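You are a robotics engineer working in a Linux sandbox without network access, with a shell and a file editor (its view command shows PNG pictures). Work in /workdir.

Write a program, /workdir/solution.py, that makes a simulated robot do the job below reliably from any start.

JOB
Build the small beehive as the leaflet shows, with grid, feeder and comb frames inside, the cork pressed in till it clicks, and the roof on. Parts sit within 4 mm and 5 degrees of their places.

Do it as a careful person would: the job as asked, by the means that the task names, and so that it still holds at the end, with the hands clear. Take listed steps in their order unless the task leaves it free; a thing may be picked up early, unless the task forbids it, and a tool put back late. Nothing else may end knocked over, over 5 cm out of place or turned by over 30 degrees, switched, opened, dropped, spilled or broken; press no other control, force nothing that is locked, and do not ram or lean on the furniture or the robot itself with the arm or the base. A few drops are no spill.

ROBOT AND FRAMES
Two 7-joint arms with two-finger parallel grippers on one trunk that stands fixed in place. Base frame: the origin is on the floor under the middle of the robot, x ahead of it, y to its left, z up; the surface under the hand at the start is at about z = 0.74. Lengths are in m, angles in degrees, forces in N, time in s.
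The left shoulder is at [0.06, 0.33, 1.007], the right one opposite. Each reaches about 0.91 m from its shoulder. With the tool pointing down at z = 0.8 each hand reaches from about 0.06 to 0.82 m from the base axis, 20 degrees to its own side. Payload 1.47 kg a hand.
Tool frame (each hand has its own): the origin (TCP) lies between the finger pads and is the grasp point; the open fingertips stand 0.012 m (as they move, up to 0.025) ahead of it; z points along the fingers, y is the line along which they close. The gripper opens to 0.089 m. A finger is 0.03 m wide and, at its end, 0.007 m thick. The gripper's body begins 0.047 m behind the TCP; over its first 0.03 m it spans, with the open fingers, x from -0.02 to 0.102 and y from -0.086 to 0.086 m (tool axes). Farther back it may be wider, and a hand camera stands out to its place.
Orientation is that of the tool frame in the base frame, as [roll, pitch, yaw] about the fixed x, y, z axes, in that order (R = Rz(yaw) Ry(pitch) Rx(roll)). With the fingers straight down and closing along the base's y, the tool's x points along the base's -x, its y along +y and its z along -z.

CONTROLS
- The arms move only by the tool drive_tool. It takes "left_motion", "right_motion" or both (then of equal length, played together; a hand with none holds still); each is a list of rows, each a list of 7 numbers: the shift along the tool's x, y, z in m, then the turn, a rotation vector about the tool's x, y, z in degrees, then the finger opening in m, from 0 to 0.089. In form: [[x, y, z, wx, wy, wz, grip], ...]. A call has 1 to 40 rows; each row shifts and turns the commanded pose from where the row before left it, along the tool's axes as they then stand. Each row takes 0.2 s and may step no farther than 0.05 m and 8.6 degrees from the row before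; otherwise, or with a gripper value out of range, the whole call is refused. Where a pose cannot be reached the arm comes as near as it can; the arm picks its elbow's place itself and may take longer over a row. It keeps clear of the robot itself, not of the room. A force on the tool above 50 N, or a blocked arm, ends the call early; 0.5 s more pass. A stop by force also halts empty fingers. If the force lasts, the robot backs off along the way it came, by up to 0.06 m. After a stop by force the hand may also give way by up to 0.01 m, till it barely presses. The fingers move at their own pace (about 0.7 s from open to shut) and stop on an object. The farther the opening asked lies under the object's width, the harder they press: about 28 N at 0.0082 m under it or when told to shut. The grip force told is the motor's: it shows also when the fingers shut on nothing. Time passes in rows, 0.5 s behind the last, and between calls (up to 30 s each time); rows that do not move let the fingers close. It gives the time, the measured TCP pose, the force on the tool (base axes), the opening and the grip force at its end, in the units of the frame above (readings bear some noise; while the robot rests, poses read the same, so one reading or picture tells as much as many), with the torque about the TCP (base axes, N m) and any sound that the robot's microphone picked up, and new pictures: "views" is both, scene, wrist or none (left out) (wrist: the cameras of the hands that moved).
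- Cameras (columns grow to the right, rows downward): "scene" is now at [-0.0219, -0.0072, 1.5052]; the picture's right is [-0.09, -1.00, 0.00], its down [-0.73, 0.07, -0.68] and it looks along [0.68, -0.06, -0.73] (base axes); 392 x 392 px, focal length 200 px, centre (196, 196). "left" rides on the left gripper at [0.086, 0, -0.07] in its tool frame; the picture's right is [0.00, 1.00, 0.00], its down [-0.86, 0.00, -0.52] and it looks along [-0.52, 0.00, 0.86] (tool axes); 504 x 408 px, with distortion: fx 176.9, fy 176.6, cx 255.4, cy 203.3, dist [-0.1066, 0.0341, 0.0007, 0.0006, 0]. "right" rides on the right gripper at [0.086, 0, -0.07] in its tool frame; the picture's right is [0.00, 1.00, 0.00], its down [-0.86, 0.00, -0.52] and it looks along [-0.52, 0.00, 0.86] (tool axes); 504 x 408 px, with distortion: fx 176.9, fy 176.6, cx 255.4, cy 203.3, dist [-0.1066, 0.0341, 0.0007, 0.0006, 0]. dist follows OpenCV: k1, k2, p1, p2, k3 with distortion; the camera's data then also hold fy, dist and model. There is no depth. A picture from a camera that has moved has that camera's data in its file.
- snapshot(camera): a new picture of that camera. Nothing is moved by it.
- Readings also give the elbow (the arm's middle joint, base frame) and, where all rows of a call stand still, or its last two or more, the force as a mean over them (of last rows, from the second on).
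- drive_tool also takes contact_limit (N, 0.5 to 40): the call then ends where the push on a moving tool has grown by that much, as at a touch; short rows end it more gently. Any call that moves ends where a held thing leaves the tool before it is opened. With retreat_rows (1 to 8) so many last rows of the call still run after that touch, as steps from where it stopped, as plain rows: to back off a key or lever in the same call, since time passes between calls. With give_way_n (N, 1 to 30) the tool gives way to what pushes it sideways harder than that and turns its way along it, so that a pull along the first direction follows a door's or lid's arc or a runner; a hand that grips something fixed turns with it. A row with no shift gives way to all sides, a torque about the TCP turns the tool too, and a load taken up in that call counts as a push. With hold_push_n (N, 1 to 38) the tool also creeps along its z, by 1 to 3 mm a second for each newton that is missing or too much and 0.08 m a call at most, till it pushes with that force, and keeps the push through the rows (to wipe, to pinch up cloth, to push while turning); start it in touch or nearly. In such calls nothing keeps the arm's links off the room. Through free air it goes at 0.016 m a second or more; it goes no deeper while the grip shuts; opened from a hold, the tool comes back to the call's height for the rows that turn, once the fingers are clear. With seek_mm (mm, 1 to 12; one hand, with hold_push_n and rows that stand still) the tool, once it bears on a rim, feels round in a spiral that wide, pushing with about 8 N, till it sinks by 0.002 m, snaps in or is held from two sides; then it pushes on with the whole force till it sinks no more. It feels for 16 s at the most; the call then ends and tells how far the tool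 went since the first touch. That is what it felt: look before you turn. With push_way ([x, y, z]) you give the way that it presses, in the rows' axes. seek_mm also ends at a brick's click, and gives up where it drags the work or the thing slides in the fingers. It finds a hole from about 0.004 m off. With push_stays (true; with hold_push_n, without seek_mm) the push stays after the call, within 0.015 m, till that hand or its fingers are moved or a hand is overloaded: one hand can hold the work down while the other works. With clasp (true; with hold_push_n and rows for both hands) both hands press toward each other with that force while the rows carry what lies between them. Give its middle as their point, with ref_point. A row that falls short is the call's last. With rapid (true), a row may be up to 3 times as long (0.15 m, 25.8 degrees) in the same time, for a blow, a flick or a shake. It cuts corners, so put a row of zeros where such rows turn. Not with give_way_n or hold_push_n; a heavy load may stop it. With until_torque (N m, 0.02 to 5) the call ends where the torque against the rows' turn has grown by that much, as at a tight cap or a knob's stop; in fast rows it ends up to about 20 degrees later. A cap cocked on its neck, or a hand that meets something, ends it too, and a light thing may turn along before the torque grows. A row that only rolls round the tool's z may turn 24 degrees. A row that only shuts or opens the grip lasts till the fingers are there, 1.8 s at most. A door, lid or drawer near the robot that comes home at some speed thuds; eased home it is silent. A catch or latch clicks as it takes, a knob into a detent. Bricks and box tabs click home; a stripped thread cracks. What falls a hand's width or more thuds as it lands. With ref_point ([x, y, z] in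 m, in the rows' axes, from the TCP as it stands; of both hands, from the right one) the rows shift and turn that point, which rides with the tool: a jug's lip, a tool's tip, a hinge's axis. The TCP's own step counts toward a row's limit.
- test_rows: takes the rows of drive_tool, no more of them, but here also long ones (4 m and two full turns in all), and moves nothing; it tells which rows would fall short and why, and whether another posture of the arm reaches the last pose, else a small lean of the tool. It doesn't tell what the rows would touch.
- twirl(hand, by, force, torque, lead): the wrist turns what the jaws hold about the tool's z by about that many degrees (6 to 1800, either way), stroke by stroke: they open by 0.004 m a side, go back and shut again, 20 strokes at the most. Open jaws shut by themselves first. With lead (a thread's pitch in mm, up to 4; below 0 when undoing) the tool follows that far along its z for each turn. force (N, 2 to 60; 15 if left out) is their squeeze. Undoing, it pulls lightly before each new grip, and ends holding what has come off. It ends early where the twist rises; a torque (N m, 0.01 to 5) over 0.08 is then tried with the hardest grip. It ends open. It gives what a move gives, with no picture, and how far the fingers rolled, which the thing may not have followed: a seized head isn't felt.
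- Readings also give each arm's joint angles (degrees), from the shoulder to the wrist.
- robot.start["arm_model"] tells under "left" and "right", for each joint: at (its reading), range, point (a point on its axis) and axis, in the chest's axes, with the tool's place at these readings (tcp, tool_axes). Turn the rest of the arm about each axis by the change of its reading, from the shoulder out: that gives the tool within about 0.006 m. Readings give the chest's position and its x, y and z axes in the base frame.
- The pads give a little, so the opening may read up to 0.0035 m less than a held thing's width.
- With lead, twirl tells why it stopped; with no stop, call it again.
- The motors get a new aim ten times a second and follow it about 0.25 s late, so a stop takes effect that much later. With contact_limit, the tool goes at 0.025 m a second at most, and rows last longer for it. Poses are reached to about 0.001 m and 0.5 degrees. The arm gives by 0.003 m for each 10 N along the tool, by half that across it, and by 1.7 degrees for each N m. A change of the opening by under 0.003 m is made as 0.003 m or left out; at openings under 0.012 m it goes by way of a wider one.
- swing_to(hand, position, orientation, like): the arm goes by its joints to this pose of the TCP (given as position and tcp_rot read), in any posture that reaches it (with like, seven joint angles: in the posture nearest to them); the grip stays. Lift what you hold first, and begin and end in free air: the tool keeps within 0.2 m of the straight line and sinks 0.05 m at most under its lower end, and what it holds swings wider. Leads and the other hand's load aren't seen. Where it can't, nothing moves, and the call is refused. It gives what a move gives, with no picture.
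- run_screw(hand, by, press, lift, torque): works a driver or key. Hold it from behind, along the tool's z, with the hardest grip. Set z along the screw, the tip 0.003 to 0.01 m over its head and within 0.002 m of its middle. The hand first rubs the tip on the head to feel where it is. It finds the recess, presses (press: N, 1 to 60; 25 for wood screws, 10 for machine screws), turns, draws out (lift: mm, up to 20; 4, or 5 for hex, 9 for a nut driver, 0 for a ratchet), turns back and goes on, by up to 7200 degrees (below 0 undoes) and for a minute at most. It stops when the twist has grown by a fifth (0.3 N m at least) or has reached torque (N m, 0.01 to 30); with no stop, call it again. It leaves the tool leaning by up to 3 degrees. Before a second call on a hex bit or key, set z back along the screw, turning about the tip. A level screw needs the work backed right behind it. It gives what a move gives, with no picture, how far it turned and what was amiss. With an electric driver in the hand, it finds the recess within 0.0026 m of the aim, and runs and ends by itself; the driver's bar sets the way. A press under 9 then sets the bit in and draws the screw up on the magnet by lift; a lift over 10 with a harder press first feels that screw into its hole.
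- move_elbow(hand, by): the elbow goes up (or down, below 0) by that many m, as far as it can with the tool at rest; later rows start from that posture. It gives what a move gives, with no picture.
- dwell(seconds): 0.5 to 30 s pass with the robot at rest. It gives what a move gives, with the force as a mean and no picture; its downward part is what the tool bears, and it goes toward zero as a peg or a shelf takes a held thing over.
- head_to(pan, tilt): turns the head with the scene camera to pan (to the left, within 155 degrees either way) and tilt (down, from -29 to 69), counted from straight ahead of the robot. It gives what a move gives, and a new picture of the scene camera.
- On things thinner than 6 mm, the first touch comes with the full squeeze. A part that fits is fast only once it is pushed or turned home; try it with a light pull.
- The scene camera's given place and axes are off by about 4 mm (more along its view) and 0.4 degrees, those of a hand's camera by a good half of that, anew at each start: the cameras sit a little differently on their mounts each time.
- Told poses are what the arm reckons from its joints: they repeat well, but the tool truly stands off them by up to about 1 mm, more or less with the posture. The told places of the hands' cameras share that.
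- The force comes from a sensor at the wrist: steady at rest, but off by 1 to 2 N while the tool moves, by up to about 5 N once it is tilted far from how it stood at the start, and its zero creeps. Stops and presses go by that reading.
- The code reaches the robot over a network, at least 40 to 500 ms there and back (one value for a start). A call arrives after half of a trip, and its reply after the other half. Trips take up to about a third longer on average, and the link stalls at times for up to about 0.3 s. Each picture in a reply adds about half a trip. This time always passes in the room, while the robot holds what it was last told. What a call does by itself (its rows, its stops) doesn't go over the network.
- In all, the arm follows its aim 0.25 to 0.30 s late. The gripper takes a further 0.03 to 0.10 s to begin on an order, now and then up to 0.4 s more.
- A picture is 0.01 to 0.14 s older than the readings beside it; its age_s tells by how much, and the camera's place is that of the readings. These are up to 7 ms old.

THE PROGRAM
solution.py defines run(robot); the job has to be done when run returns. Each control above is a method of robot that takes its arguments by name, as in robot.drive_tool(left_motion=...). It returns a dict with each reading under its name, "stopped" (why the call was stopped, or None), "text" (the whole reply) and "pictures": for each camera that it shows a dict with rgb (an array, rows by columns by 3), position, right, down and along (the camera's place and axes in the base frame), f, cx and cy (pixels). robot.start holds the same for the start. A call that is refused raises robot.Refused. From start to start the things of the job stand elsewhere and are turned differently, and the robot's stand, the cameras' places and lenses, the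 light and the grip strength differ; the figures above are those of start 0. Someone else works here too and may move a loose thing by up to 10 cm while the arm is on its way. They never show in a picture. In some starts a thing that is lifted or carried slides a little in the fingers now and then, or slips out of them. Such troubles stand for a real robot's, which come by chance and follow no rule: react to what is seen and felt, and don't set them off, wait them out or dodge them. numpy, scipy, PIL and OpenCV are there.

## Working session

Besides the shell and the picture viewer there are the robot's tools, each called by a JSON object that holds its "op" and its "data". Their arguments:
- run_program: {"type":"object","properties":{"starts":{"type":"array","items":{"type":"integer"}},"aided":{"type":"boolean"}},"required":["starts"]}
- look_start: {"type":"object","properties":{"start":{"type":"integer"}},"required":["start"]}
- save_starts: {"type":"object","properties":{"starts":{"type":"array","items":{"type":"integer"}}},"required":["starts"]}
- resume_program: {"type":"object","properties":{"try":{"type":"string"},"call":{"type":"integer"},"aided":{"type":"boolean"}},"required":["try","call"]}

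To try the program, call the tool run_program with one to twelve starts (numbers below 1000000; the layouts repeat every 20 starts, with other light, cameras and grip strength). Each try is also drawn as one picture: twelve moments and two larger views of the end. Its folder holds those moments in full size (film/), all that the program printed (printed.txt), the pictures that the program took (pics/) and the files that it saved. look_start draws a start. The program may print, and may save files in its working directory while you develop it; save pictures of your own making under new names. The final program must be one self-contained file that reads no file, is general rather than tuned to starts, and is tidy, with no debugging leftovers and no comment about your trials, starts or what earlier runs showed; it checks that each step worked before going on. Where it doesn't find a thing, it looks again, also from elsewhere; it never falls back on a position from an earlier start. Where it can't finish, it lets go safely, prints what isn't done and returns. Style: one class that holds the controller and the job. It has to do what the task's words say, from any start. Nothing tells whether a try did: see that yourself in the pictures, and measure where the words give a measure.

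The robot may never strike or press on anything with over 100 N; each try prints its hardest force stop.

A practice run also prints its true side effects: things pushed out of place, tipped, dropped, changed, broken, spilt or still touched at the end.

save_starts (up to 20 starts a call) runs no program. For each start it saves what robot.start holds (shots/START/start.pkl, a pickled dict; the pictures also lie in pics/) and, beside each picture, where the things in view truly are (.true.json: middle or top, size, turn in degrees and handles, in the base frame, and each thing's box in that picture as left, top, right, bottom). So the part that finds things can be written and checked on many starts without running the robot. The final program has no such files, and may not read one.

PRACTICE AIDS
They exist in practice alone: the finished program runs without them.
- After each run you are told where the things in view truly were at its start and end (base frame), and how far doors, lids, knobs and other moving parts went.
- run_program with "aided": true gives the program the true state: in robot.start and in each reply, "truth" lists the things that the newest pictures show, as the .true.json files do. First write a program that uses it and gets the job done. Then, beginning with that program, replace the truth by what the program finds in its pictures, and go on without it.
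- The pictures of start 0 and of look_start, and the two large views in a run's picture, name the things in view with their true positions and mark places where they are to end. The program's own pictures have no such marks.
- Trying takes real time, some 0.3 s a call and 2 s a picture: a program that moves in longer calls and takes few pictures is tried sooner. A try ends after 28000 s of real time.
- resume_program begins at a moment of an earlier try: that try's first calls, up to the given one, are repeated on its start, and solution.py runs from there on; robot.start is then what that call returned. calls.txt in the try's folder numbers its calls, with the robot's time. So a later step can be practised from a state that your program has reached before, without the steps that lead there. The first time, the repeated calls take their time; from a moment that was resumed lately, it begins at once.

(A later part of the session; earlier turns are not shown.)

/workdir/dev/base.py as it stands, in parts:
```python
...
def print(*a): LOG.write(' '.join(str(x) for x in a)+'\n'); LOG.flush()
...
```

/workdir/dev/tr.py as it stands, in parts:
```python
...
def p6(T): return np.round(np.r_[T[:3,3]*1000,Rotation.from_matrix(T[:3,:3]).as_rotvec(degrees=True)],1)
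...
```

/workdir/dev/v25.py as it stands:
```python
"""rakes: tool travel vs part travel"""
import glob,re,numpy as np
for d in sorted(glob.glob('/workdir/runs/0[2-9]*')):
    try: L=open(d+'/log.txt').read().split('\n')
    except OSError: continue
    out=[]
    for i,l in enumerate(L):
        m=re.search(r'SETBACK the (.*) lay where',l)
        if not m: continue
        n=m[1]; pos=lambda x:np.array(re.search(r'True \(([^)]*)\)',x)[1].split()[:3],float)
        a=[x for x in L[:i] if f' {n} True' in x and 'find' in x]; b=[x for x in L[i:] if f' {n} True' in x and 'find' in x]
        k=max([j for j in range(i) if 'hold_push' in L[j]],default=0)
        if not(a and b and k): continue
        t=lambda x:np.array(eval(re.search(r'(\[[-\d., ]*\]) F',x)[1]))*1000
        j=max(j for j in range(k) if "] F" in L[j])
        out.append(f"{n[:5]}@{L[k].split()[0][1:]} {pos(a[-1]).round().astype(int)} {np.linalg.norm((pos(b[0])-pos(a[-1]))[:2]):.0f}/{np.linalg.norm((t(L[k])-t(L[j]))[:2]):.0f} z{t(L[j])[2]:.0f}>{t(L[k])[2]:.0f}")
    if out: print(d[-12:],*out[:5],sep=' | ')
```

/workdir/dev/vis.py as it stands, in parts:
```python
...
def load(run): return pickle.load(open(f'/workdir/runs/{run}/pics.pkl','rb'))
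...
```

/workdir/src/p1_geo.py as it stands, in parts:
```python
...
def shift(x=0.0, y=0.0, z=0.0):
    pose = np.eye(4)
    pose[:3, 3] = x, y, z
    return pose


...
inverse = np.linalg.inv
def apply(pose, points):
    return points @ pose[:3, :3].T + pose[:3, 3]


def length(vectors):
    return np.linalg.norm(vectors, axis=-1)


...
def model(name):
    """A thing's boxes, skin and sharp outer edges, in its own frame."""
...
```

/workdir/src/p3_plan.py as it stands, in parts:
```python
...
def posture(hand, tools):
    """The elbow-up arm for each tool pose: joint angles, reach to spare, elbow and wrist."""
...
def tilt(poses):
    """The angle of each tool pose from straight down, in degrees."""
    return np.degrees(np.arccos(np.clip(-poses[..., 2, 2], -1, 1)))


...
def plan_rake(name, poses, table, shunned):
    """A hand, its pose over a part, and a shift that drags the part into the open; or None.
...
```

{"op": "run_program", "data": {"starts": [540,542,544,546,549,551,553,559], "aided": true}}

```text
start 540: the program ran to its end; ended at 846 s after 308 calls; force stops 0; side effects: none; picture: runs/056_start540/film.png
truly, at the start (base frame, m): hive floor middle [0.59, -0.112, 0.807], turned 76.0 degrees; yellow hive wall middle [0.601, 0.184, 0.8], turned -100.0 degrees; blue hive wall middle [0.663, 0.173, 0.8], turned -100.0 degrees; white hive wall middle [0.552, 0.308, 0.8], turned -100.0 degrees; white hive wall middle [0.527, 0.162, 0.8], turned -100.0 degrees; red queen grid middle [0.487, 0.319, 0.799], turned -100.0 degrees; comb frame middle [0.462, 0.173, 0.796], turned -100.0 degrees; comb frame middle [0.422, 0.33, 0.796], turned -100.0 degrees; comb frame middle [0.397, 0.184, 0.796], turned -100.0 degrees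; green entrance gate middle [0.732, 0.336, 0.754], turned -83.0 degrees; bee feeder middle [0.392, -0.117, 0.782], turned -176.0 degrees; inner cover middle [0.4, -0.442, 0.753], turned -92.0 degrees; hive roof middle [0.613, -0.436, 0.775], turned -85.0 degrees; cork middle [0.409, -0.238, 0.752], turned 71.0 degrees; panel board middle [0.54, 0.235, 0.771], turned -100.0 degrees; leaflet middle [0.849, -0.143, 0.873], turned -89.0 degrees
truly, at the end (base frame, m): hive floor middle [0.59, -0.112, 0.807], turned 76.0 degrees; yellow hive wall middle [0.601, 0.184, 0.8], turned -100.0 degrees; blue hive wall middle [0.663, 0.173, 0.8], turned -100.0 degrees; white hive wall middle [0.552, 0.308, 0.8], turned -100.0 degrees; white hive wall middle [0.527, 0.162, 0.8], turned -100.0 degrees; red queen grid middle [0.487, 0.319, 0.799], turned -100.0 degrees; comb frame middle [0.462, 0.173, 0.796], turned -100.0 degrees; comb frame middle [0.422, 0.33, 0.796], turned -100.0 degrees; comb frame middle [0.397, 0.184, 0.796], turned -100.0 degrees; green entrance gate middle [0.802, 0.443, 0.745], turned -47.0 degrees; bee feeder middle [0.392, -0.117, 0.782], turned -176.0 degrees; inner cover middle [0.4, -0.442, 0.753], turned -92.0 degrees; hive roof middle [0.613, -0.436, 0.775], turned -85.0 degrees; cork middle [0.863, 0.181, 0.755], turned -129.0 degrees
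[('gate', 0), ('gate', 0), ('cork', 0), ('cork', 0)]

start 542: the program ran to its end; ended at 1340 s after 501 calls; force stops 0; side effects: none; picture: runs/056_start542/film.png
truly, at the start (base frame, m): hive floor middle [0.715, -0.077, 0.807], turned -94.0 degrees; yellow hive wall middle [0.725, 0.187, 0.8], turned -94.0 degrees; blue hive wall middle [0.788, 0.183, 0.8], turned -94.0 degrees; white hive wall middle [0.664, 0.306, 0.8], turned -94.0 degrees; white hive wall middle [0.654, 0.158, 0.8], turned -94.0 degrees; red queen grid middle [0.598, 0.311, 0.799], turned -94.0 degrees; comb frame middle [0.588, 0.163, 0.796], turned -94.0 degrees; comb frame middle [0.532, 0.315, 0.796], turned -94.0 degrees; comb frame middle [0.522, 0.168, 0.796], turned -94.0 degrees; green entrance gate middle [0.47, 0.222, 0.745], turned -4.0 degrees; bee feeder middle [0.528, -0.117, 0.782], turned 140.0 degrees; inner cover middle [0.508, -0.421, 0.753], turned -91.0 degrees; hive roof middle [0.701, -0.409, 0.775], turned -102.0 degrees; cork middle [0.469, -0.261, 0.752], turned 20.0 degrees; panel board middle [0.659, 0.232, 0.771], turned -94.0 degrees
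truly, at the end (base frame, m): hive floor middle [0.715, -0.077, 0.807], turned -94.0 degrees; yellow hive wall middle [0.725, 0.187, 0.8], turned -94.0 degrees; blue hive wall middle [0.788, 0.183, 0.8], turned -94.0 degrees; white hive wall middle [0.664, 0.306, 0.8], turned -94.0 degrees; white hive wall middle [0.654, 0.158, 0.8], turned -94.0 degrees; red queen grid middle [0.598, 0.311, 0.799], turned -94.0 degrees; comb frame middle [0.588, 0.163, 0.796], turned -94.0 degrees; comb frame middle [0.532, 0.315, 0.796], turned -94.0 degrees; comb frame middle [0.522, 0.168, 0.796], turned -94.0 degrees; green entrance gate middle [0.47, 0.259, 0.745], turned -1.0 degrees; bee feeder middle [0.528, -0.117, 0.782], turned 140.0 degrees; inner cover middle [0.508, -0.421, 0.753], turned -91.0 degrees; hive roof middle [0.701, -0.409, 0.775], turned -102.0 degrees; cork middle [0.599, -0.638, 0.755], turned 73.0 degrees
[('gate', 'setback'), ('cork', 5), ('cork', 0)]

start 544: the program ran to its end; ended at 987 s after 394 calls; force stops 0; side effects: none; picture: runs/056_start544/film.png
truly, at the start (base frame, m): hive floor middle [0.586, -0.088, 0.807], turned -4.0 degrees; yellow hive wall middle [0.682, 0.172, 0.8], turned -88.0 degrees; blue hive wall middle [0.745, 0.175, 0.8], turned -88.0 degrees; white hive wall middle [0.609, 0.284, 0.8], turned -88.0 degrees; white hive wall middle [0.614, 0.136, 0.8], turned -88.0 degrees; red queen grid middle [0.543, 0.281, 0.799], turned -88.0 degrees; comb frame middle [0.548, 0.134, 0.796], turned -88.0 degrees; comb frame middle [0.477, 0.279, 0.796], turned -88.0 degrees; comb frame middle [0.482, 0.131, 0.796], turned -88.0 degrees; bee feeder middle [0.394, -0.187, 0.782], turned 161.0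 degrees; inner cover middle [0.446, -0.393, 0.753], turned -86.0 degrees; hive roof middle [0.698, -0.439, 0.775], turned 175.0 degrees; cork middle [0.74, -0.17, 0.752], turned 167.0 degrees; panel board middle [0.612, 0.21, 0.771], turned -88.0 degrees
truly, at the end (base frame, m): hive floor middle [0.586, -0.088, 0.807], turned -4.0 degrees; yellow hive wall middle [0.656, 0.174, 0.8], turned -83.0 degrees; blue hive wall middle [0.719, 0.182, 0.8], turned -83.0 degrees; white hive wall middle [0.574, 0.279, 0.8], turned -83.0 degrees; white hive wall middle [0.591, 0.133, 0.8], turned -83.0 degrees; red queen grid middle [0.508, 0.272, 0.799], turned -83.0 degrees; comb frame middle [0.526, 0.125, 0.796], turned -83.0 degrees; comb frame middle [0.443, 0.265, 0.796], turned -83.0 degrees; comb frame middle [0.46, 0.118, 0.796], turned -83.0 degrees; green entrance gate middle [0.871, 0.398, 0.745], turned -21.0 degrees; bee feeder middle [0.394, -0.187, 0.782], turned 161.0 degrees; inner cover middle [0.446, -0.393, 0.753], turned -86.0 degrees; hive roof middle [0.698, -0.439, 0.775], turned 175.0 degrees; cork middle [0.499, -0.619, 0.752], turned 119.0 degrees
[('gate', 1), ('gate', 0), ('cork', 0), ('cork', 0)]

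start 546: the program ran to its end; ended at 760 s after 309 calls; force stops 0; side effects: none; picture: runs/056_start546/film.png
truly, at the start (base frame, m): hive floor middle [0.539, -0.063, 0.807], turned -88.0 degrees; yellow hive wall middle [0.523, 0.192, 0.8], turned -91.0 degrees; blue hive wall middle [0.586, 0.191, 0.8], turned -91.0 degrees; white hive wall middle [0.455, 0.306, 0.8], turned -91.0 degrees; white hive wall middle [0.454, 0.158, 0.8], turned -91.0 degrees; red queen grid middle [0.389, 0.307, 0.799], turned -91.0 degrees; comb frame middle [0.388, 0.159, 0.796], turned -91.0 degrees; comb frame middle [0.323, 0.308, 0.796], turned -91.0 degrees; comb frame middle [0.322, 0.16, 0.796], turned -91.0 degrees; green entrance gate middle [0.608, 0.437, 0.745], turned -167.0 degrees; bee feeder middle [0.333, -0.021, 0.782], turned 15.0 degrees; inner cover middle [0.414, -0.36, 0.753], turned -71.0 degrees; hive roof middle [0.687, -0.375, 0.775], turned 178.0 degrees; cork middle [0.385, -0.178, 0.752], turned -20.0 degrees; panel board middle [0.454, 0.232, 0.771], turned -91.0 degrees; leaflet middle [0.778, -0.041, 0.873], turned -90.0 degrees
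truly, at the end (base frame, m): hive floor middle [0.539, -0.063, 0.807], turned -88.0 degrees; yellow hive wall middle [0.523, 0.192, 0.8], turned -91.0 degrees; blue hive wall middle [0.586, 0.191, 0.8], turned -91.0 degrees; white hive wall middle [0.455, 0.306, 0.8], turned -91.0 degrees; white hive wall middle [0.454, 0.158, 0.8], turned -91.0 degrees; red queen grid middle [0.389, 0.307, 0.799], turned -91.0 degrees; comb frame middle [0.388, 0.159, 0.796], turned -91.0 degrees; comb frame middle [0.323, 0.308, 0.796], turned -91.0 degrees; comb frame middle [0.322, 0.16, 0.796], turned -91.0 degrees; green entrance gate middle [0.761, 0.44, 0.745], turned 92.0 degrees; bee feeder middle [0.333, -0.021, 0.782], turned 15.0 degrees; inner cover middle [0.414, -0.36, 0.753], turned -71.0 degrees; hive roof middle [0.687, -0.375, 0.775], turned 178.0 degrees; cork middle [0.52, -0.581, 0.752], turned -98.0 degrees
[('gate', 0), ('gate', 0), ('cork', 0), ('cork', 0)]

start 549: the program ran to its end; ended at 918 s after 298 calls; force stops 0; side effects: none; picture: runs/056_start549/film.png
truly, at the start (base frame, m): hive floor middle [0.509, -0.044, 0.807], turned -98.0 degrees; yellow hive wall middle [0.551, 0.249, 0.8], turned -100.0 degrees; blue hive wall middle [0.613, 0.238, 0.8], turned -100.0 degrees; white hive wall middle [0.503, 0.373, 0.8], turned -100.0 degrees; white hive wall middle [0.477, 0.228, 0.8], turned -100.0 degrees; red queen grid middle [0.438, 0.385, 0.799], turned -100.0 degrees; comb frame middle [0.412, 0.239, 0.796], turned -100.0 degrees; comb frame middle [0.373, 0.397, 0.796], turned -100.0 degrees; comb frame middle [0.347, 0.251, 0.796], turned -100.0 degrees; green entrance gate middle [0.695, 0.349,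 0.754], turned 152.0 degrees; bee feeder middle [0.345, -0.067, 0.782], turned -7.0 degrees; inner cover middle [0.39, -0.361, 0.753], turned -70.0 degrees; hive roof middle [0.594, -0.383, 0.775], turned 92.0 degrees; cork middle [0.668, -0.023, 0.752], turned 84.0 degrees; panel board middle [0.49, 0.301, 0.771], turned -100.0 degrees
truly, at the end (base frame, m): hive floor middle [0.509, -0.044, 0.807], turned -98.0 degrees; yellow hive wall middle [0.551, 0.249, 0.8], turned -100.0 degrees; blue hive wall middle [0.613, 0.238, 0.8], turned -100.0 degrees; white hive wall middle [0.503, 0.373, 0.8], turned -100.0 degrees; white hive wall middle [0.477, 0.228, 0.8], turned -100.0 degrees; red queen grid middle [0.438, 0.385, 0.799], turned -100.0 degrees; comb frame middle [0.412, 0.239, 0.796], turned -100.0 degrees; comb frame middle [0.373, 0.397, 0.796], turned -100.0 degrees; comb frame middle [0.347, 0.251, 0.796], turned -100.0 degrees; bee feeder middle [0.345, -0.067, 0.782], turned -7.0 degrees; inner cover middle [0.39, -0.361, 0.753], turned -70.0 degrees; hive roof middle [0.594, -0.383, 0.775], turned 92.0 degrees; cork middle [0.658, 0.062, 0.752], turned 76.0 degrees; leaflet middle [0.818, -0.041, 0.873], turned -94.0 degrees; panel board middle [0.49, 0.301, 0.771], turned -100.0 degrees
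[('gate', 0), ('gate', None), ('cork', 'setback')]

start 551: the program ran to its end; ended at 1901 s after 635 calls; force stops 0; side effects: none; picture: runs/056_start551/film.png
truly, at the start (base frame, m): hive floor middle [0.647, -0.112, 0.807], turned 84.0 degrees; yellow hive wall middle [0.632, 0.176, 0.8], turned -84.0 degrees; blue hive wall middle [0.695, 0.182, 0.8], turned -84.0 degrees; white hive wall middle [0.551, 0.282, 0.8], turned -84.0 degrees; white hive wall middle [0.567, 0.134, 0.8], turned -84.0 degrees; red queen grid middle [0.485, 0.274, 0.799], turned -84.0 degrees; comb frame middle [0.501, 0.127, 0.796], turned -84.0 degrees; comb frame middle [0.419, 0.267, 0.796], turned -84.0 degrees; comb frame middle [0.435, 0.12, 0.796], turned -84.0 degrees; green entrance gate middle [0.729, 0.061, 0.754], turned -69.0 degrees; bee feeder middle [0.473, -0.072, 0.782], turned 13.0 degrees; inner cover middle [0.439, -0.434, 0.753], turned -90.0 degrees; hive roof middle [0.735, -0.463, 0.775], turned 22.0 degrees; cork middle [0.499, -0.177, 0.752], turned 110.0 degrees; panel board middle [0.559, 0.208, 0.771], turned -84.0 degrees
truly, at the end (base frame, m): 
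[('gate', 1), ('gate', 0), ('cork', None)]

start 553: the program ran to its end; ended at 1493 s after 496 calls; force stops 0; side effects: none; picture: runs/056_start553/film.png
truly, at the start (base frame, m): hive floor middle [0.6, -0.1, 0.807], turned -90.0 degrees; yellow hive wall middle [0.669, 0.219, 0.8], turned -82.0 degrees; blue hive wall middle [0.732, 0.228, 0.8], turned -82.0 degrees; white hive wall middle [0.585, 0.322, 0.8], turned -82.0 degrees; white hive wall middle [0.605, 0.176, 0.8], turned -82.0 degrees; red queen grid middle [0.519, 0.313, 0.799], turned -82.0 degrees; comb frame middle [0.54, 0.167, 0.796], turned -82.0 degrees; comb frame middle [0.454, 0.304, 0.796], turned -82.0 degrees; comb frame middle [0.474, 0.158, 0.796], turned -82.0 degrees; green entrance gate middle [0.676, 0.421, 0.75], turned 104.0 degrees; bee feeder middle [0.432, -0.148, 0.782], turned 2.0 degrees; inner cover middle [0.447, -0.419, 0.753], turned -97.0 degrees; hive roof middle [0.664, -0.448, 0.775], turned -83.0 degrees; cork middle [0.764, -0.199, 0.752], turned 58.0 degrees
truly, at the end (base frame, m): hive floor middle [0.6, -0.1, 0.807], turned -90.0 degrees; yellow hive wall middle [0.669, 0.219, 0.8], turned -82.0 degrees; blue hive wall middle [0.732, 0.228, 0.8], turned -82.0 degrees; white hive wall middle [0.585, 0.322, 0.8], turned -82.0 degrees; white hive wall middle [0.605, 0.176, 0.8], turned -82.0 degrees; red queen grid middle [0.519, 0.313, 0.799], turned -82.0 degrees; comb frame middle [0.54, 0.167, 0.796], turned -82.0 degrees; comb frame middle [0.454, 0.304, 0.796], turned -82.0 degrees; comb frame middle [0.474, 0.158, 0.796], turned -82.0 degrees; green entrance gate middle [0.659, 0.482, 0.745], turned 74.0 degrees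; bee feeder middle [0.432, -0.148, 0.782], turned 2.0 degrees; inner cover middle [0.447, -0.419, 0.753], turned -97.0 degrees; hive roof middle [0.664, -0.448, 0.775], turned -83.0 degrees
[('gate', 0), ('gate', 0), ('cork', None)]

start 559: the program ran to its end; ended at 1276 s after 497 calls; force stops 0; side effects: none; picture: runs/056_start559/film.png
truly, at the start (base frame, m): hive floor middle [0.482, -0.029, 0.807], turned -91.0 degrees; yellow hive wall middle [0.519, 0.22, 0.8], turned -93.0 degrees; blue hive wall middle [0.582, 0.217, 0.8], turned -93.0 degrees; white hive wall middle [0.456, 0.338, 0.8], turned -93.0 degrees; white hive wall middle [0.448, 0.19, 0.8], turned -93.0 degrees; red queen grid middle [0.39, 0.341, 0.799], turned -93.0 degrees; comb frame middle [0.382, 0.194, 0.796], turned -93.0 degrees; comb frame middle [0.324, 0.345, 0.796], turned -93.0 degrees; comb frame middle [0.316, 0.197, 0.796], turned -93.0 degrees; bee feeder middle [0.303, -0.166, 0.782], turned 73.0 degrees; inner cover middle [0.354, -0.372, 0.753], turned -100.0 degrees; hive roof middle [0.57, -0.431, 0.775], turned -84.0 degrees; cork middle [0.244, 0.11, 0.752], turned 133.0 degrees; panel board middle [0.452, 0.264, 0.771], turned -93.0 degrees; leaflet middle [0.754, -0.049, 0.873], turned -91.0 degrees
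truly, at the end (base frame, m): 
[('gate', 0), ('gate', 'setback'), ('cork', 0), ('cork', 3)]
```

```bash
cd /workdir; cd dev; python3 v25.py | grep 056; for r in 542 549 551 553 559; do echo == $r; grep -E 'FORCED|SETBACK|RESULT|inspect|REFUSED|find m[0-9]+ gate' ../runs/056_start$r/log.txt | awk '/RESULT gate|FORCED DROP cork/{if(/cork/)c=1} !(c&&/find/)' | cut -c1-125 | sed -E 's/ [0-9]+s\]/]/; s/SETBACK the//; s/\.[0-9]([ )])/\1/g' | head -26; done
```

```text
056_start542 | gate@41 [469 220 745] 37/40 z765>765 | cork@119 [ 784 -636  752] 134/138 z768>768
056_start544 | gate@134 [844 313 745] 128/137 z768>768
056_start549 | gate@173 [792 178 746] 32/34 z769>769
056_start551 | cork@314 [ 788 -114  752] 2/10 z778>780 | cork@377 [ 790 -115  752] 3/48 z785>786 | cork@440 [ 788 -114  752] 55/134 z770>770
056_start553 | cork@277 [ 768 -448  752] 631/31 z769>769
== 542
[33]  find m1 gate True (469 220 744 65 -2 -3) 0.90
[42]  gate lay where it could not be gripped
[58] FORCED DROP cork (747 -596 801 0 -44 57)
[112]  inspect m5 5 (785 -637 752 179 -9 -0) axis [-0. -0. -1.] 0.83
[120]  cork lay where it could not be gripped
[173]  inspect m7 5 (651 -632 752 180 -1 -0) axis [-0. -0. -1.] 0.85
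[181]  fingers have missed the cork
[234]  inspect m11 5 (653 -635 752 -179 1 -0) axis [ 0.01  0.   -1.  ] 0.00
[237]  cork is not where it was
[288]  inspect m14 5 (686 -582 751 180 -1 -0) axis [-0. -0. -1.] 0.84
[296]  fingers have missed the cork
[349]  inspect m18 5 (685 -594 752 180 0 0) axis [ 0. -0. -1.] 0.82
[357]  fingers have missed the cork
[410]  inspect m22 5 (687 -602 752 180 1 0) axis [ 0. -0. -1.] 0.83
[420] RESULT cork 5
[424] FORCED DROP cork (618 -74 819 -0 171 -47)
[480]  inspect m26 5 (588 -363 755 77 55 55) axis [ 0.95 -0.32  0.  ] 0.77
[492] RESULT cork 0
== 549
[33]  find m1 gate True (694 350 753 -80 -85 -109) 0.89
[47] FORCED DROP gate (817 433 795 -24 -58 -95)
[80]  find m4 gate True (789 475 745 48 -56 -87) 0.83
[91] RESULT gate 0
[95] FORCED DROP gate (777 186 813 -46 92 112)
[129]  find m7 gate True (780 184 759 53 116 84) 0.53
[134]  left hand was held up
[166]  find m8 gate True (791 177 745 6 98 144) 0.84
[174]  gate lay where it could not be gripped
[206]  find m9 gate True (783 146 745 11 95 140) 0.79
[206] re is no way to fetch the gate
[234]  find m10 gate True (784 147 745 11 94 140) 0.82
[234] re is no way to fetch the gate
[262]  find m11 gate True (784 147 745 12 94 140) 0.81
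[262] re is no way to fetch the gate
[290]  find m12 gate True (784 147 745 12 94 140) 0.83
[290] re is no way to fetch the gate
[290] RESULT gate None
[298]  fingers have missed the cork
== 551
[33]  find m1 gate True (729 61 753 106 -9 -95) 0.81
[77]  find m4 gate True (729 60 753 105 -9 -95) 0.84
[92] FORCED DROP gate (626 393 807 7 78 54)
[125]  find m7 gate True (628 459 751 -74 61 -62) 0.94
[134]  fingers have missed the gate
[167]  find m10 gate True (558 450 751 -74 60 -61) 0.95
[178] RESULT gate 1
[181] FORCED DROP gate (766 321 778 -31 35 -113)
[215]  find m13 gate True (797 288 753 92 25 -65) 0.85
[226] RESULT gate 0
[250] FORCED DROP cork (759 -182 798 -2 -12 -141)
[306]  inspect m19 5 (791 -117 751 180 0 0) axis [ 0. -0. -1.] 0.90
[315]  cork lay where it could not be gripped
[369]  inspect m21 5 (791 -117 751 180 0 0) axis [ 0. -0. -1.] 0.91
[378]  cork lay where it could not be gripped
[432]  inspect m23 5 (791 -117 751 180 -0 -0) axis [-0. -0. -1.] 0.91
[441]  cork lay where it could not be gripped
[494]  inspect m25 5 (753 -157 751 180 -0 -0) axis [-0. -0. -1.] 0.94
[503]  fingers have missed the cork
[557]  inspect m29 5 (774 -115 751 180 -1 -0) axis [-0. -0. -1.] 0.91
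[567]  fingers have missed the cork
[622]  inspect m33 5 (777 -108 751 180 -0 -0) axis [-0. -0. -1.] 0.93
[631]  fingers have missed the cork
[631] RESULT cork None
== 553
[32]  find m1 gate True (676 418 750 57 74 82) 0.92
[45] FORCED DROP gate (661 410 829 4 -141 -105)
[78]  find m4 gate True (646 415 749 28 -101 -115) 0.91
[89] RESULT gate 0
[93] FORCED DROP gate (633 462 807 62 35 37)
[126]  find m7 gate True (650 487 744 55 41 65) 0.92
[136] RESULT gate 0
[158] FORCED DROP cork (825 -463 799 -30 -16 36)
[219]  hive or the cork is not to be seen
[269]  inspect m15 5 (768 -447 752 176 21 3) axis [ 0.04 -0.03 -1.  ] 0.00
[278]  cork lay where it could not be gripped
[338]  hive or the cork is not to be seen
[394]  hive or the cork is not to be seen
[444]  inspect m21 5 (481 116 751 50 -42 -71) axis [-0.86 -0.15  0.48] 0.55
[444] re is no way to fetch the cork
[495]  inspect m23 5 (481 116 751 50 -42 -71) axis [-0.86 -0.15  0.48] 0.41
[495] re is no way to fetch the cork
[495] RESULT cork None
== 559
[32]  find m1 gate True (637 223 745 66 -1 -11) 0.84
[74]  find m4 gate True (637 223 745 66 -2 -9) 0.91
[89] FORCED DROP gate (775 355 827 41 -123 -97)
[122]  find m7 gate True (803 354 755 -20 -95 -68) 0.68
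[133] RESULT gate 0
[137]  gate has left the fingers
[157] FORCED DROP cork (764 -563 800 -35 5 105)
[211]  inspect m13 5 (729 -633 753 23 114 114) axis [0.39 0.92 0.  ] 0.88
[222] RESULT cork 0
[224] REFUSED swing_to it found no way there; nothing moved
[224] SETBACK swing_to was refused: it found no way there; nothing moved
[228] FORCED DROP cork (761 -409 809 78 -38 32)
[283]  inspect m17 5 (723 -356 750 180 0 0) axis [ 0. -0. -1.] 0.90
[292]  fingers have missed the cork
[346]  inspect m21 5 (725 -352 751 180 0 0) axis [ 0. -0. -1.] 0.85
[356]  fingers have missed the cork
[411]  inspect m25 5 (725 -341 751 180 -0 -0) axis [-0. -0. -1.] 0.84
[420]  fingers have missed the cork
[422]  right hand was held up
[475]  inspect m29 5 (727 -338 750 180 -1 -0) axis [-0. -0. -1.] 0.85
[488] RESULT cork 3
```

```bash
cd /workdir; for a in 542:173:181 542:288:296 542:410:420 551:494:503 559:283:292 559:411:422 559:475:488; do IFS=: read r x y <<< $a; echo == $r; awk -F'[][ ]' -v x=$x -v y=$y '$2>=x && $2<=y' runs/056_start$r/log.txt | grep -vE 'swing|inspect' | grep -E 'plan|contact_limit|SETBACK|took|m[0-9]+ [lr]|!| [lr] 1  ' | awk '/plan/{if(p++)next}1' | tail -n 7 | sed -E 's/ [0-9]+s\] +/] /; s/ M \[[^]]*\]//' | cut -c1-170; done
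```

```text
== 542
[173] plan cork 7.1 right w28 lean0 (-0.0 -7.2 -18.8 -17.7 17.7 88.7) left w28 lean0 (8.8 -2.4 32.8 -19.6 -148.9 -5.3)
[176] m8 r | cork 1.00 (0.0 -0.0 -0.1 0.1 -0.0 -0.0) 
[177] . drive r 1  [0.6517, -0.606, 0.8991] F [0.1, 0.5, -0.1] w 0.038
[179] m9 rr | cork 0.97 (-0.0 0.1 -0.3 0.4 0.1 0.0) 
[180] . drive r 3 {'contact_limit': 6} [0.6523, -0.6251, 0.7838] F [0.1, 0.3, 0.0] w 0.038
[181] . drive r 1  [0.6547, -0.625, 0.7884] F [1.3, 0.8, 5.0] w 0.0
[181] SETBACK the fingers have missed the cork
== 542
[288] plan cork 7.1 right w28 lean0 (-0.0 -7.2 -18.8 -17.7 17.7 88.7) left w28 lean0 (8.8 -2.4 32.8 -19.6 -148.9 -5.3)
[291] m15 r | cork 1.00 (0.0 -0.4 -0.1 0.1 0.0 0.0) 
[292] . drive r 1  [0.6857, -0.5556, 0.8995] F [0.4, 0.3, -0.1] w 0.0376
[294] m16 rr | cork 0.98 (0.1 0.1 -0.4 0.6 -0.1 0.0) 
[295] . drive r 3 {'contact_limit': 6} [0.6863, -0.5762, 0.7829] F [0.2, 0.5, -0.1] w 0.0376
[296] . drive r 1  [0.6869, -0.577, 0.7881] F [-1.9, 0.0, 6.5] w 0.0
[296] SETBACK the fingers have missed the cork
== 542
[413] m23 r | cork 0.98 (0.2 -0.7 -0.1 -0.1 0.0 -0.1) 
[414] . drive r 1  [0.6872, -0.554, 0.8843] F [0.2, 0.8, -0.3] w 0.038
[416] m24 rr | cork 0.97 (-0.1 -0.1 -0.3 -0.7 0.0 0.1) 
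[417] . drive r 3 {'contact_limit': 6} [0.6875, -0.5885, 0.7796] F [0.1, 0.7, -0.3] w 0.038
[418] . drive r 1  [0.6873, -0.5874, 0.7794] F [0.2, 0.8, 0.0] w 0.0276
[418] took cork w 0.0276 force 27.3
[419] . drive r 1 {'contact_limit': 15} [0.687, -0.5876, 0.7938] F [0.4, 0.8, -0.4] w 0.0276
== 551
[500] ! hardest press of base, trunk or arm so far: 52 N ['hardest press of base, trunk or arm so far']
[501] m27 rr | cork 0.94 (0.0 0.3 -0.3 0.5 -0.2 0.0) 
[502] . drive r 3 {'contact_limit': 6} [0.7527, -0.1635, 0.7836] F [-1.5, 0.2, -0.1] w 0.0374
[502] ! hardest press of base, trunk or arm so far: 52 N ['hardest press of base, trunk or arm so far']
[503] . drive r 1  [0.7527, -0.1635, 0.7836] F [-1.4, 0.2, 0.0] w 0.0
[503] ! hardest press of base, trunk or arm so far: 52 N ['hardest press of base, trunk or arm so far']
[503] SETBACK the fingers have missed the cork
== 559
[283] plan cork 5.9 right w28 lean0 (0.0 7.2 -18.8 17.7 -17.7 88.7) left w28 lean0 (0.0 3.0 39.6 123.4 123.4 -8.1)
[287] m18 r | cork 0.76 (1.4 0.6 -0.1 0.2 -0.3 0.0) 
[288] . drive r 1  [0.7232, -0.3833, 0.8977] F [0.1, 0.2, -0.5] w 0.0381
[290] m19 rr | cork 0.69 (0.1 0.3 -0.2 0.3 -0.3 0.0) 
[291] . drive r 3 {'contact_limit': 6} [0.7259, -0.3647, 0.7826] F [0.1, 0.5, -0.4] w 0.0381
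[292] . drive r 1  [0.7268, -0.3659, 0.7864] F [0.1, -0.4, 3.5] w 0.0
[292] SETBACK the fingers have missed the cork
== 559
[416] . drive r 1  [0.7259, -0.3686, 0.8991] F [0.6, 0.4, -0.2] w 0.0381
[418] m27 rr | cork 0.65 (0.1 0.3 -0.2 0.4 -0.4 0.1) 
[419] . drive r 3 {'contact_limit': 6} [0.7275, -0.3503, 0.7822] F [0.5, 0.2, 0.0] w 0.0381
[420] . drive r 1  [0.7289, -0.3512, 0.7862] F [-0.4, -0.6, 6.0] w 0.0
[420] SETBACK the fingers have missed the cork
[421] . drive r 1  [0.7288, -0.3513, 0.7864] F [0.6, 0.3, 0.3] w 0.0082
[422] SETBACK the right hand was held up
== 559
[481] m30 r | cork 0.97 (0.8 0.4 -0.1 0.0 -0.0 -0.1) 
[482] . drive r 1  [0.726, -0.3927, 0.8764] F [0.4, 0.6, -0.7] w 0.0384
[484] m31 rr | cork 0.95 (0.0 0.3 -0.3 -0.0 -0.3 -0.1) 
[485] . drive r 3 {'contact_limit': 6} [0.7289, -0.3532, 0.7769] F [0.7, 0.2, -0.6] w 0.0384
[486] . drive r 1  [0.7283, -0.3531, 0.7761] F [0.4, 0.4, -0.8] w 0.0275
[486] took cork w 0.0275 force 28.0
[487] . drive r 1 {'contact_limit': 15} [0.7282, -0.3539, 0.7916] F [0.6, 0.4, -1.1] w 0.0275
```

```bash
cd /workdir; grep -l "hardest press" runs/*/log.txt; n=$(grep -n -m1 "hardest press" runs/056_start551/log.txt | cut -d: -f1); sed -n "$((n-10)),$((n+3))p" runs/056_start551/log.txt | cut -c1-260; awk -F'[][ ]' '$2>=308 && $2<=315' runs/056_start551/log.txt | cut -c1-220; grep 'find m18' runs/056_start551/log.txt | head -3
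```

```text
runs/056_start551/log.txt
[306 857s]  plan cork inf
[307 884s]    . swing l 0  [0.3, 0.5202, 1.0595] F [0.0, -0.2, 0.2] M [0.04, 0.0, -0.01] w 0.0885
[308 887s]    . swing r 0  [0.5519, -0.3011, 1.0605] F [-1.3, -0.6, 0.0] M [0.09, -0.15, 0.0] w 0.0889
[309 891s]    . swing r 0  [0.8017, -0.0846, 1.0607] F [-0.6, 0.1, -0.3] M [0.06, -0.06, 0.04] w 0.0889
[310 894s]    . drive r 10  [0.8016, -0.0844, 0.8894] F [-0.3, -0.3, 0.2] M [0.04, 0.01, 0.09] w 0.0889
[311 896s]    . drive r 1  [0.8016, -0.0843, 0.8898] F [-0.5, -0.4, -0.3] M [0.11, -0.03, 0.08] w 0.0125
[312 901s]    . drive r 6 {'contact_limit': 6} [0.8015, -0.0833, 0.7804] F [-0.5, -0.3, -0.5] M [0.11, -0.05, 0.07] w 0.0125
[313 904s]    . drive r 10 {'contact_limit': 5} [0.809, -0.086, 0.7781] F [-0.6, -0.2, -0.3] M [0.08, -0.05, 0.06] w 0.0125
[313 904s]   ! the right forearm leant on something, up to 30 N ['the right forearm leant on something, up to 30 N']
[314 906s]    . drive r 35 {'hold_push_n': 8} [0.8117, -0.0959, 0.7801] F [-0.3, -1.4, -2.6] M [0.31, -0.08, 0.13] w 0.0125
[314 906s]   ! the right forearm leant on something, up to 53 N / hardest press of base, trunk or arm so far: 52 N / stopped in row 6 (right hand): the arm was blocked (forearm on something outside); the commanded pose is now the measured one ['the right forea
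[315 908s]    . drive r 7  [0.8105, -0.0967, 0.8382] F [-0.5, -0.5, -0.2] M [0.12, -0.02, 0.09] w 0.0125
[315 908s]   ! the right forearm leant on something, up to 7 N / hardest press of base, trunk or arm so far: 52 N ['the right forearm leant on something, up to 7 N', 'hardest press of base, trunk or arm so far']
[315 908s] SETBACK the cork lay where it could not be gripped
[308 887s]    . swing r 0  [0.5519, -0.3011, 1.0605] F [-1.3, -0.6, 0.0] M [0.09, -0.15, 0.0] w 0.0889
[309 891s]    . swing r 0  [0.8017, -0.0846, 1.0607] F [-0.6, 0.1, -0.3] M [0.06, -0.06, 0.04] w 0.0889
[310 894s]    . drive r 10  [0.8016, -0.0844, 0.8894] F [-0.3, -0.3, 0.2] M [0.04, 0.01, 0.09] w 0.0889
[311 896s]    . drive r 1  [0.8016, -0.0843, 0.8898] F [-0.5, -0.4, -0.3] M [0.11, -0.03, 0.08] w 0.0125
[312 901s]    . drive r 6 {'contact_limit': 6} [0.8015, -0.0833, 0.7804] F [-0.5, -0.3, -0.5] M [0.11, -0.05, 0.07] w 0.0125
[313 904s]    . drive r 10 {'contact_limit': 5} [0.809, -0.086, 0.7781] F [-0.6, -0.2, -0.3] M [0.08, -0.05, 0.06] w 0.0125
[313 904s]   ! the right forearm leant on something, up to 30 N ['the right forearm leant on something, up to 30 N']
[314 906s]    . drive r 35 {'hold_push_n': 8} [0.8117, -0.0959, 0.7801] F [-0.3, -1.4, -2.6] M [0.31, -0.08, 0.13] w 0.0125
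[314 906s]   ! the right forearm leant on something, up to 53 N / hardest press of base, trunk or arm so far: 52 N / stopped in row 6 (right hand): the arm was blocked (forearm on something outside); the commanded pose i
[315 908s]    . drive r 7  [0.8105, -0.0967, 0.8382] F [-0.5, -0.5, -0.2] M [0.12, -0.02, 0.09] w 0.0125
[315 908s]   ! the right forearm leant on something, up to 7 N / hardest press of base, trunk or arm so far: 52 N ['the right forearm leant on something, up to 7 N', 'hardest press of base, trunk or arm so far']
[315 908s] SETBACK the cork lay where it could not be gripped
[284 773s]  find m18 hive True (611.7 -109.9 808.2 -0.0 -0.2 85.2) 0.87
[284 773s]  find m18 rack True (561.3 207.7 771.5 0.0 0.0 -84.0) 0.73
[284 773s]  find m18 leaflet True (906.5 -97.3 874.6 -23.3 24.2 -89.8) 0.96
```

```bash
cd /workdir/dev; export OMP_NUM_THREADS=1 OPENBLAS_NUM_THREADS=1 PYTHONPATH=.:$PYTHONPATH
cat > /tmp/a.py <<'E'
from tr import *
st=pickle.load(open('/workdir/runs/056_start551/m019.pkl','rb'))['after']; P=st['poses']
h,tool,drag=plan_rake('cork',P,st['table'],st['shunned']); print(h,p6(tool),tilt(tool),drag[:3,3])
for dz in (0,-.003,.058):
    a=posture(h,shift(z=dz)@tool); print(a['joints'].round(),a['wrist'].round(3),a['elbow'].round(3))
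    pts=np.array([a['wrist']+s*(a['elbow']-a['wrist']) for s in np.linspace(0,.6,7)])
    for n in P:
        B=model(n)['cores']; q=apply(inverse(P[n]),pts)[:,None]; d=length(np.maximum(np.maximum(B[...,0]-q,q-B[...,1]),0)).min(1)
        if d.min()<.12: print('  ',n,(d*1000).round())
E
python3 /tmp/a.py; grep -E "find m(20|22) hive" ../runs/056_start551/log.txt; awk -F'[][ ]' '$2>=375 && $2<=378' ../runs/056_start551/log.txt | cut -c1-200
```

```text
right [ 801.7  -84.2  780.4 -129.5  -74.8  -52.3] 43.999999999999986 [-0.04742485 -0.13172242 -0.00029774]
[ 13.  62.   0.  65.  56.  36. -88.] [ 0.649 -0.196  0.956] [ 0.336 -0.267  1.099]
   hive [ 82.  98. 121. 126. 140. 156. 177.]
[ 13.  62.   0.  65.  57.  36. -88.] [ 0.649 -0.196  0.953] [ 0.337 -0.267  1.097]
   hive [ 80.  96. 118. 124. 137. 153. 175.]
[ 12.  56.   0.  67.  53.  38. -84.] [ 0.647 -0.2    1.01 ] [ 0.325 -0.272  1.13 ]
[347 979s]  find m20 hive True (611.4 -109.9 808.2 -0.0 -0.2 85.4) 0.88
[410 1187s]  find m22 hive True (610.8 -109.8 808.2 -0.0 -0.2 85.4) 0.87
[375 1108s]    . drive r 6 {'contact_limit': 6} [0.8104, -0.0577, 0.7801] F [-0.6, -0.1, 0.0] M [0.05, -0.02, 0.07] w 0.0129
[375 1108s]   ! hardest press of base, trunk or arm so far: 52 N ['hardest press of base, trunk or arm so far']
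[376 1112s]    . drive r 10 {'contact_limit': 5} [0.8212, -0.057, 0.7852] F [-0.7, -0.1, -0.1] M [0.06, -0.04, 0.05] w 0.0129
[376 1112s]   ! the right forearm leant on something, up to 39 N / hardest press of base, trunk or arm so far: 52 N / stopped in row 10 (right hand): the arm was blocked (forearm on something outside)
[377 1115s]    . drive r 35 {'hold_push_n': 8} [0.8255, -0.1044, 0.7864] F [-2.4, -0.8, 0.9] M [0.17, -0.17, 0.0] w 0.0129
[377 1115s]   ! the right forearm leant on something, up to 52 N / hardest press of base, trunk or arm so far: 52 N / stopped in row 13 (right hand): the arm was blocked (forearm on something outside)
[378 1117s]    . drive r 7  [0.8243, -0.1034, 0.8458] F [-0.9, -0.2, -0.2] M [0.07, -0.06, 0.05] w 0.0129
[378 1117s]   ! hardest press of base, trunk or arm so far: 52 N ['hardest press of base, trunk or arm so far']
[378 1117s] SETBACK the cork lay where it could not be gripped
```

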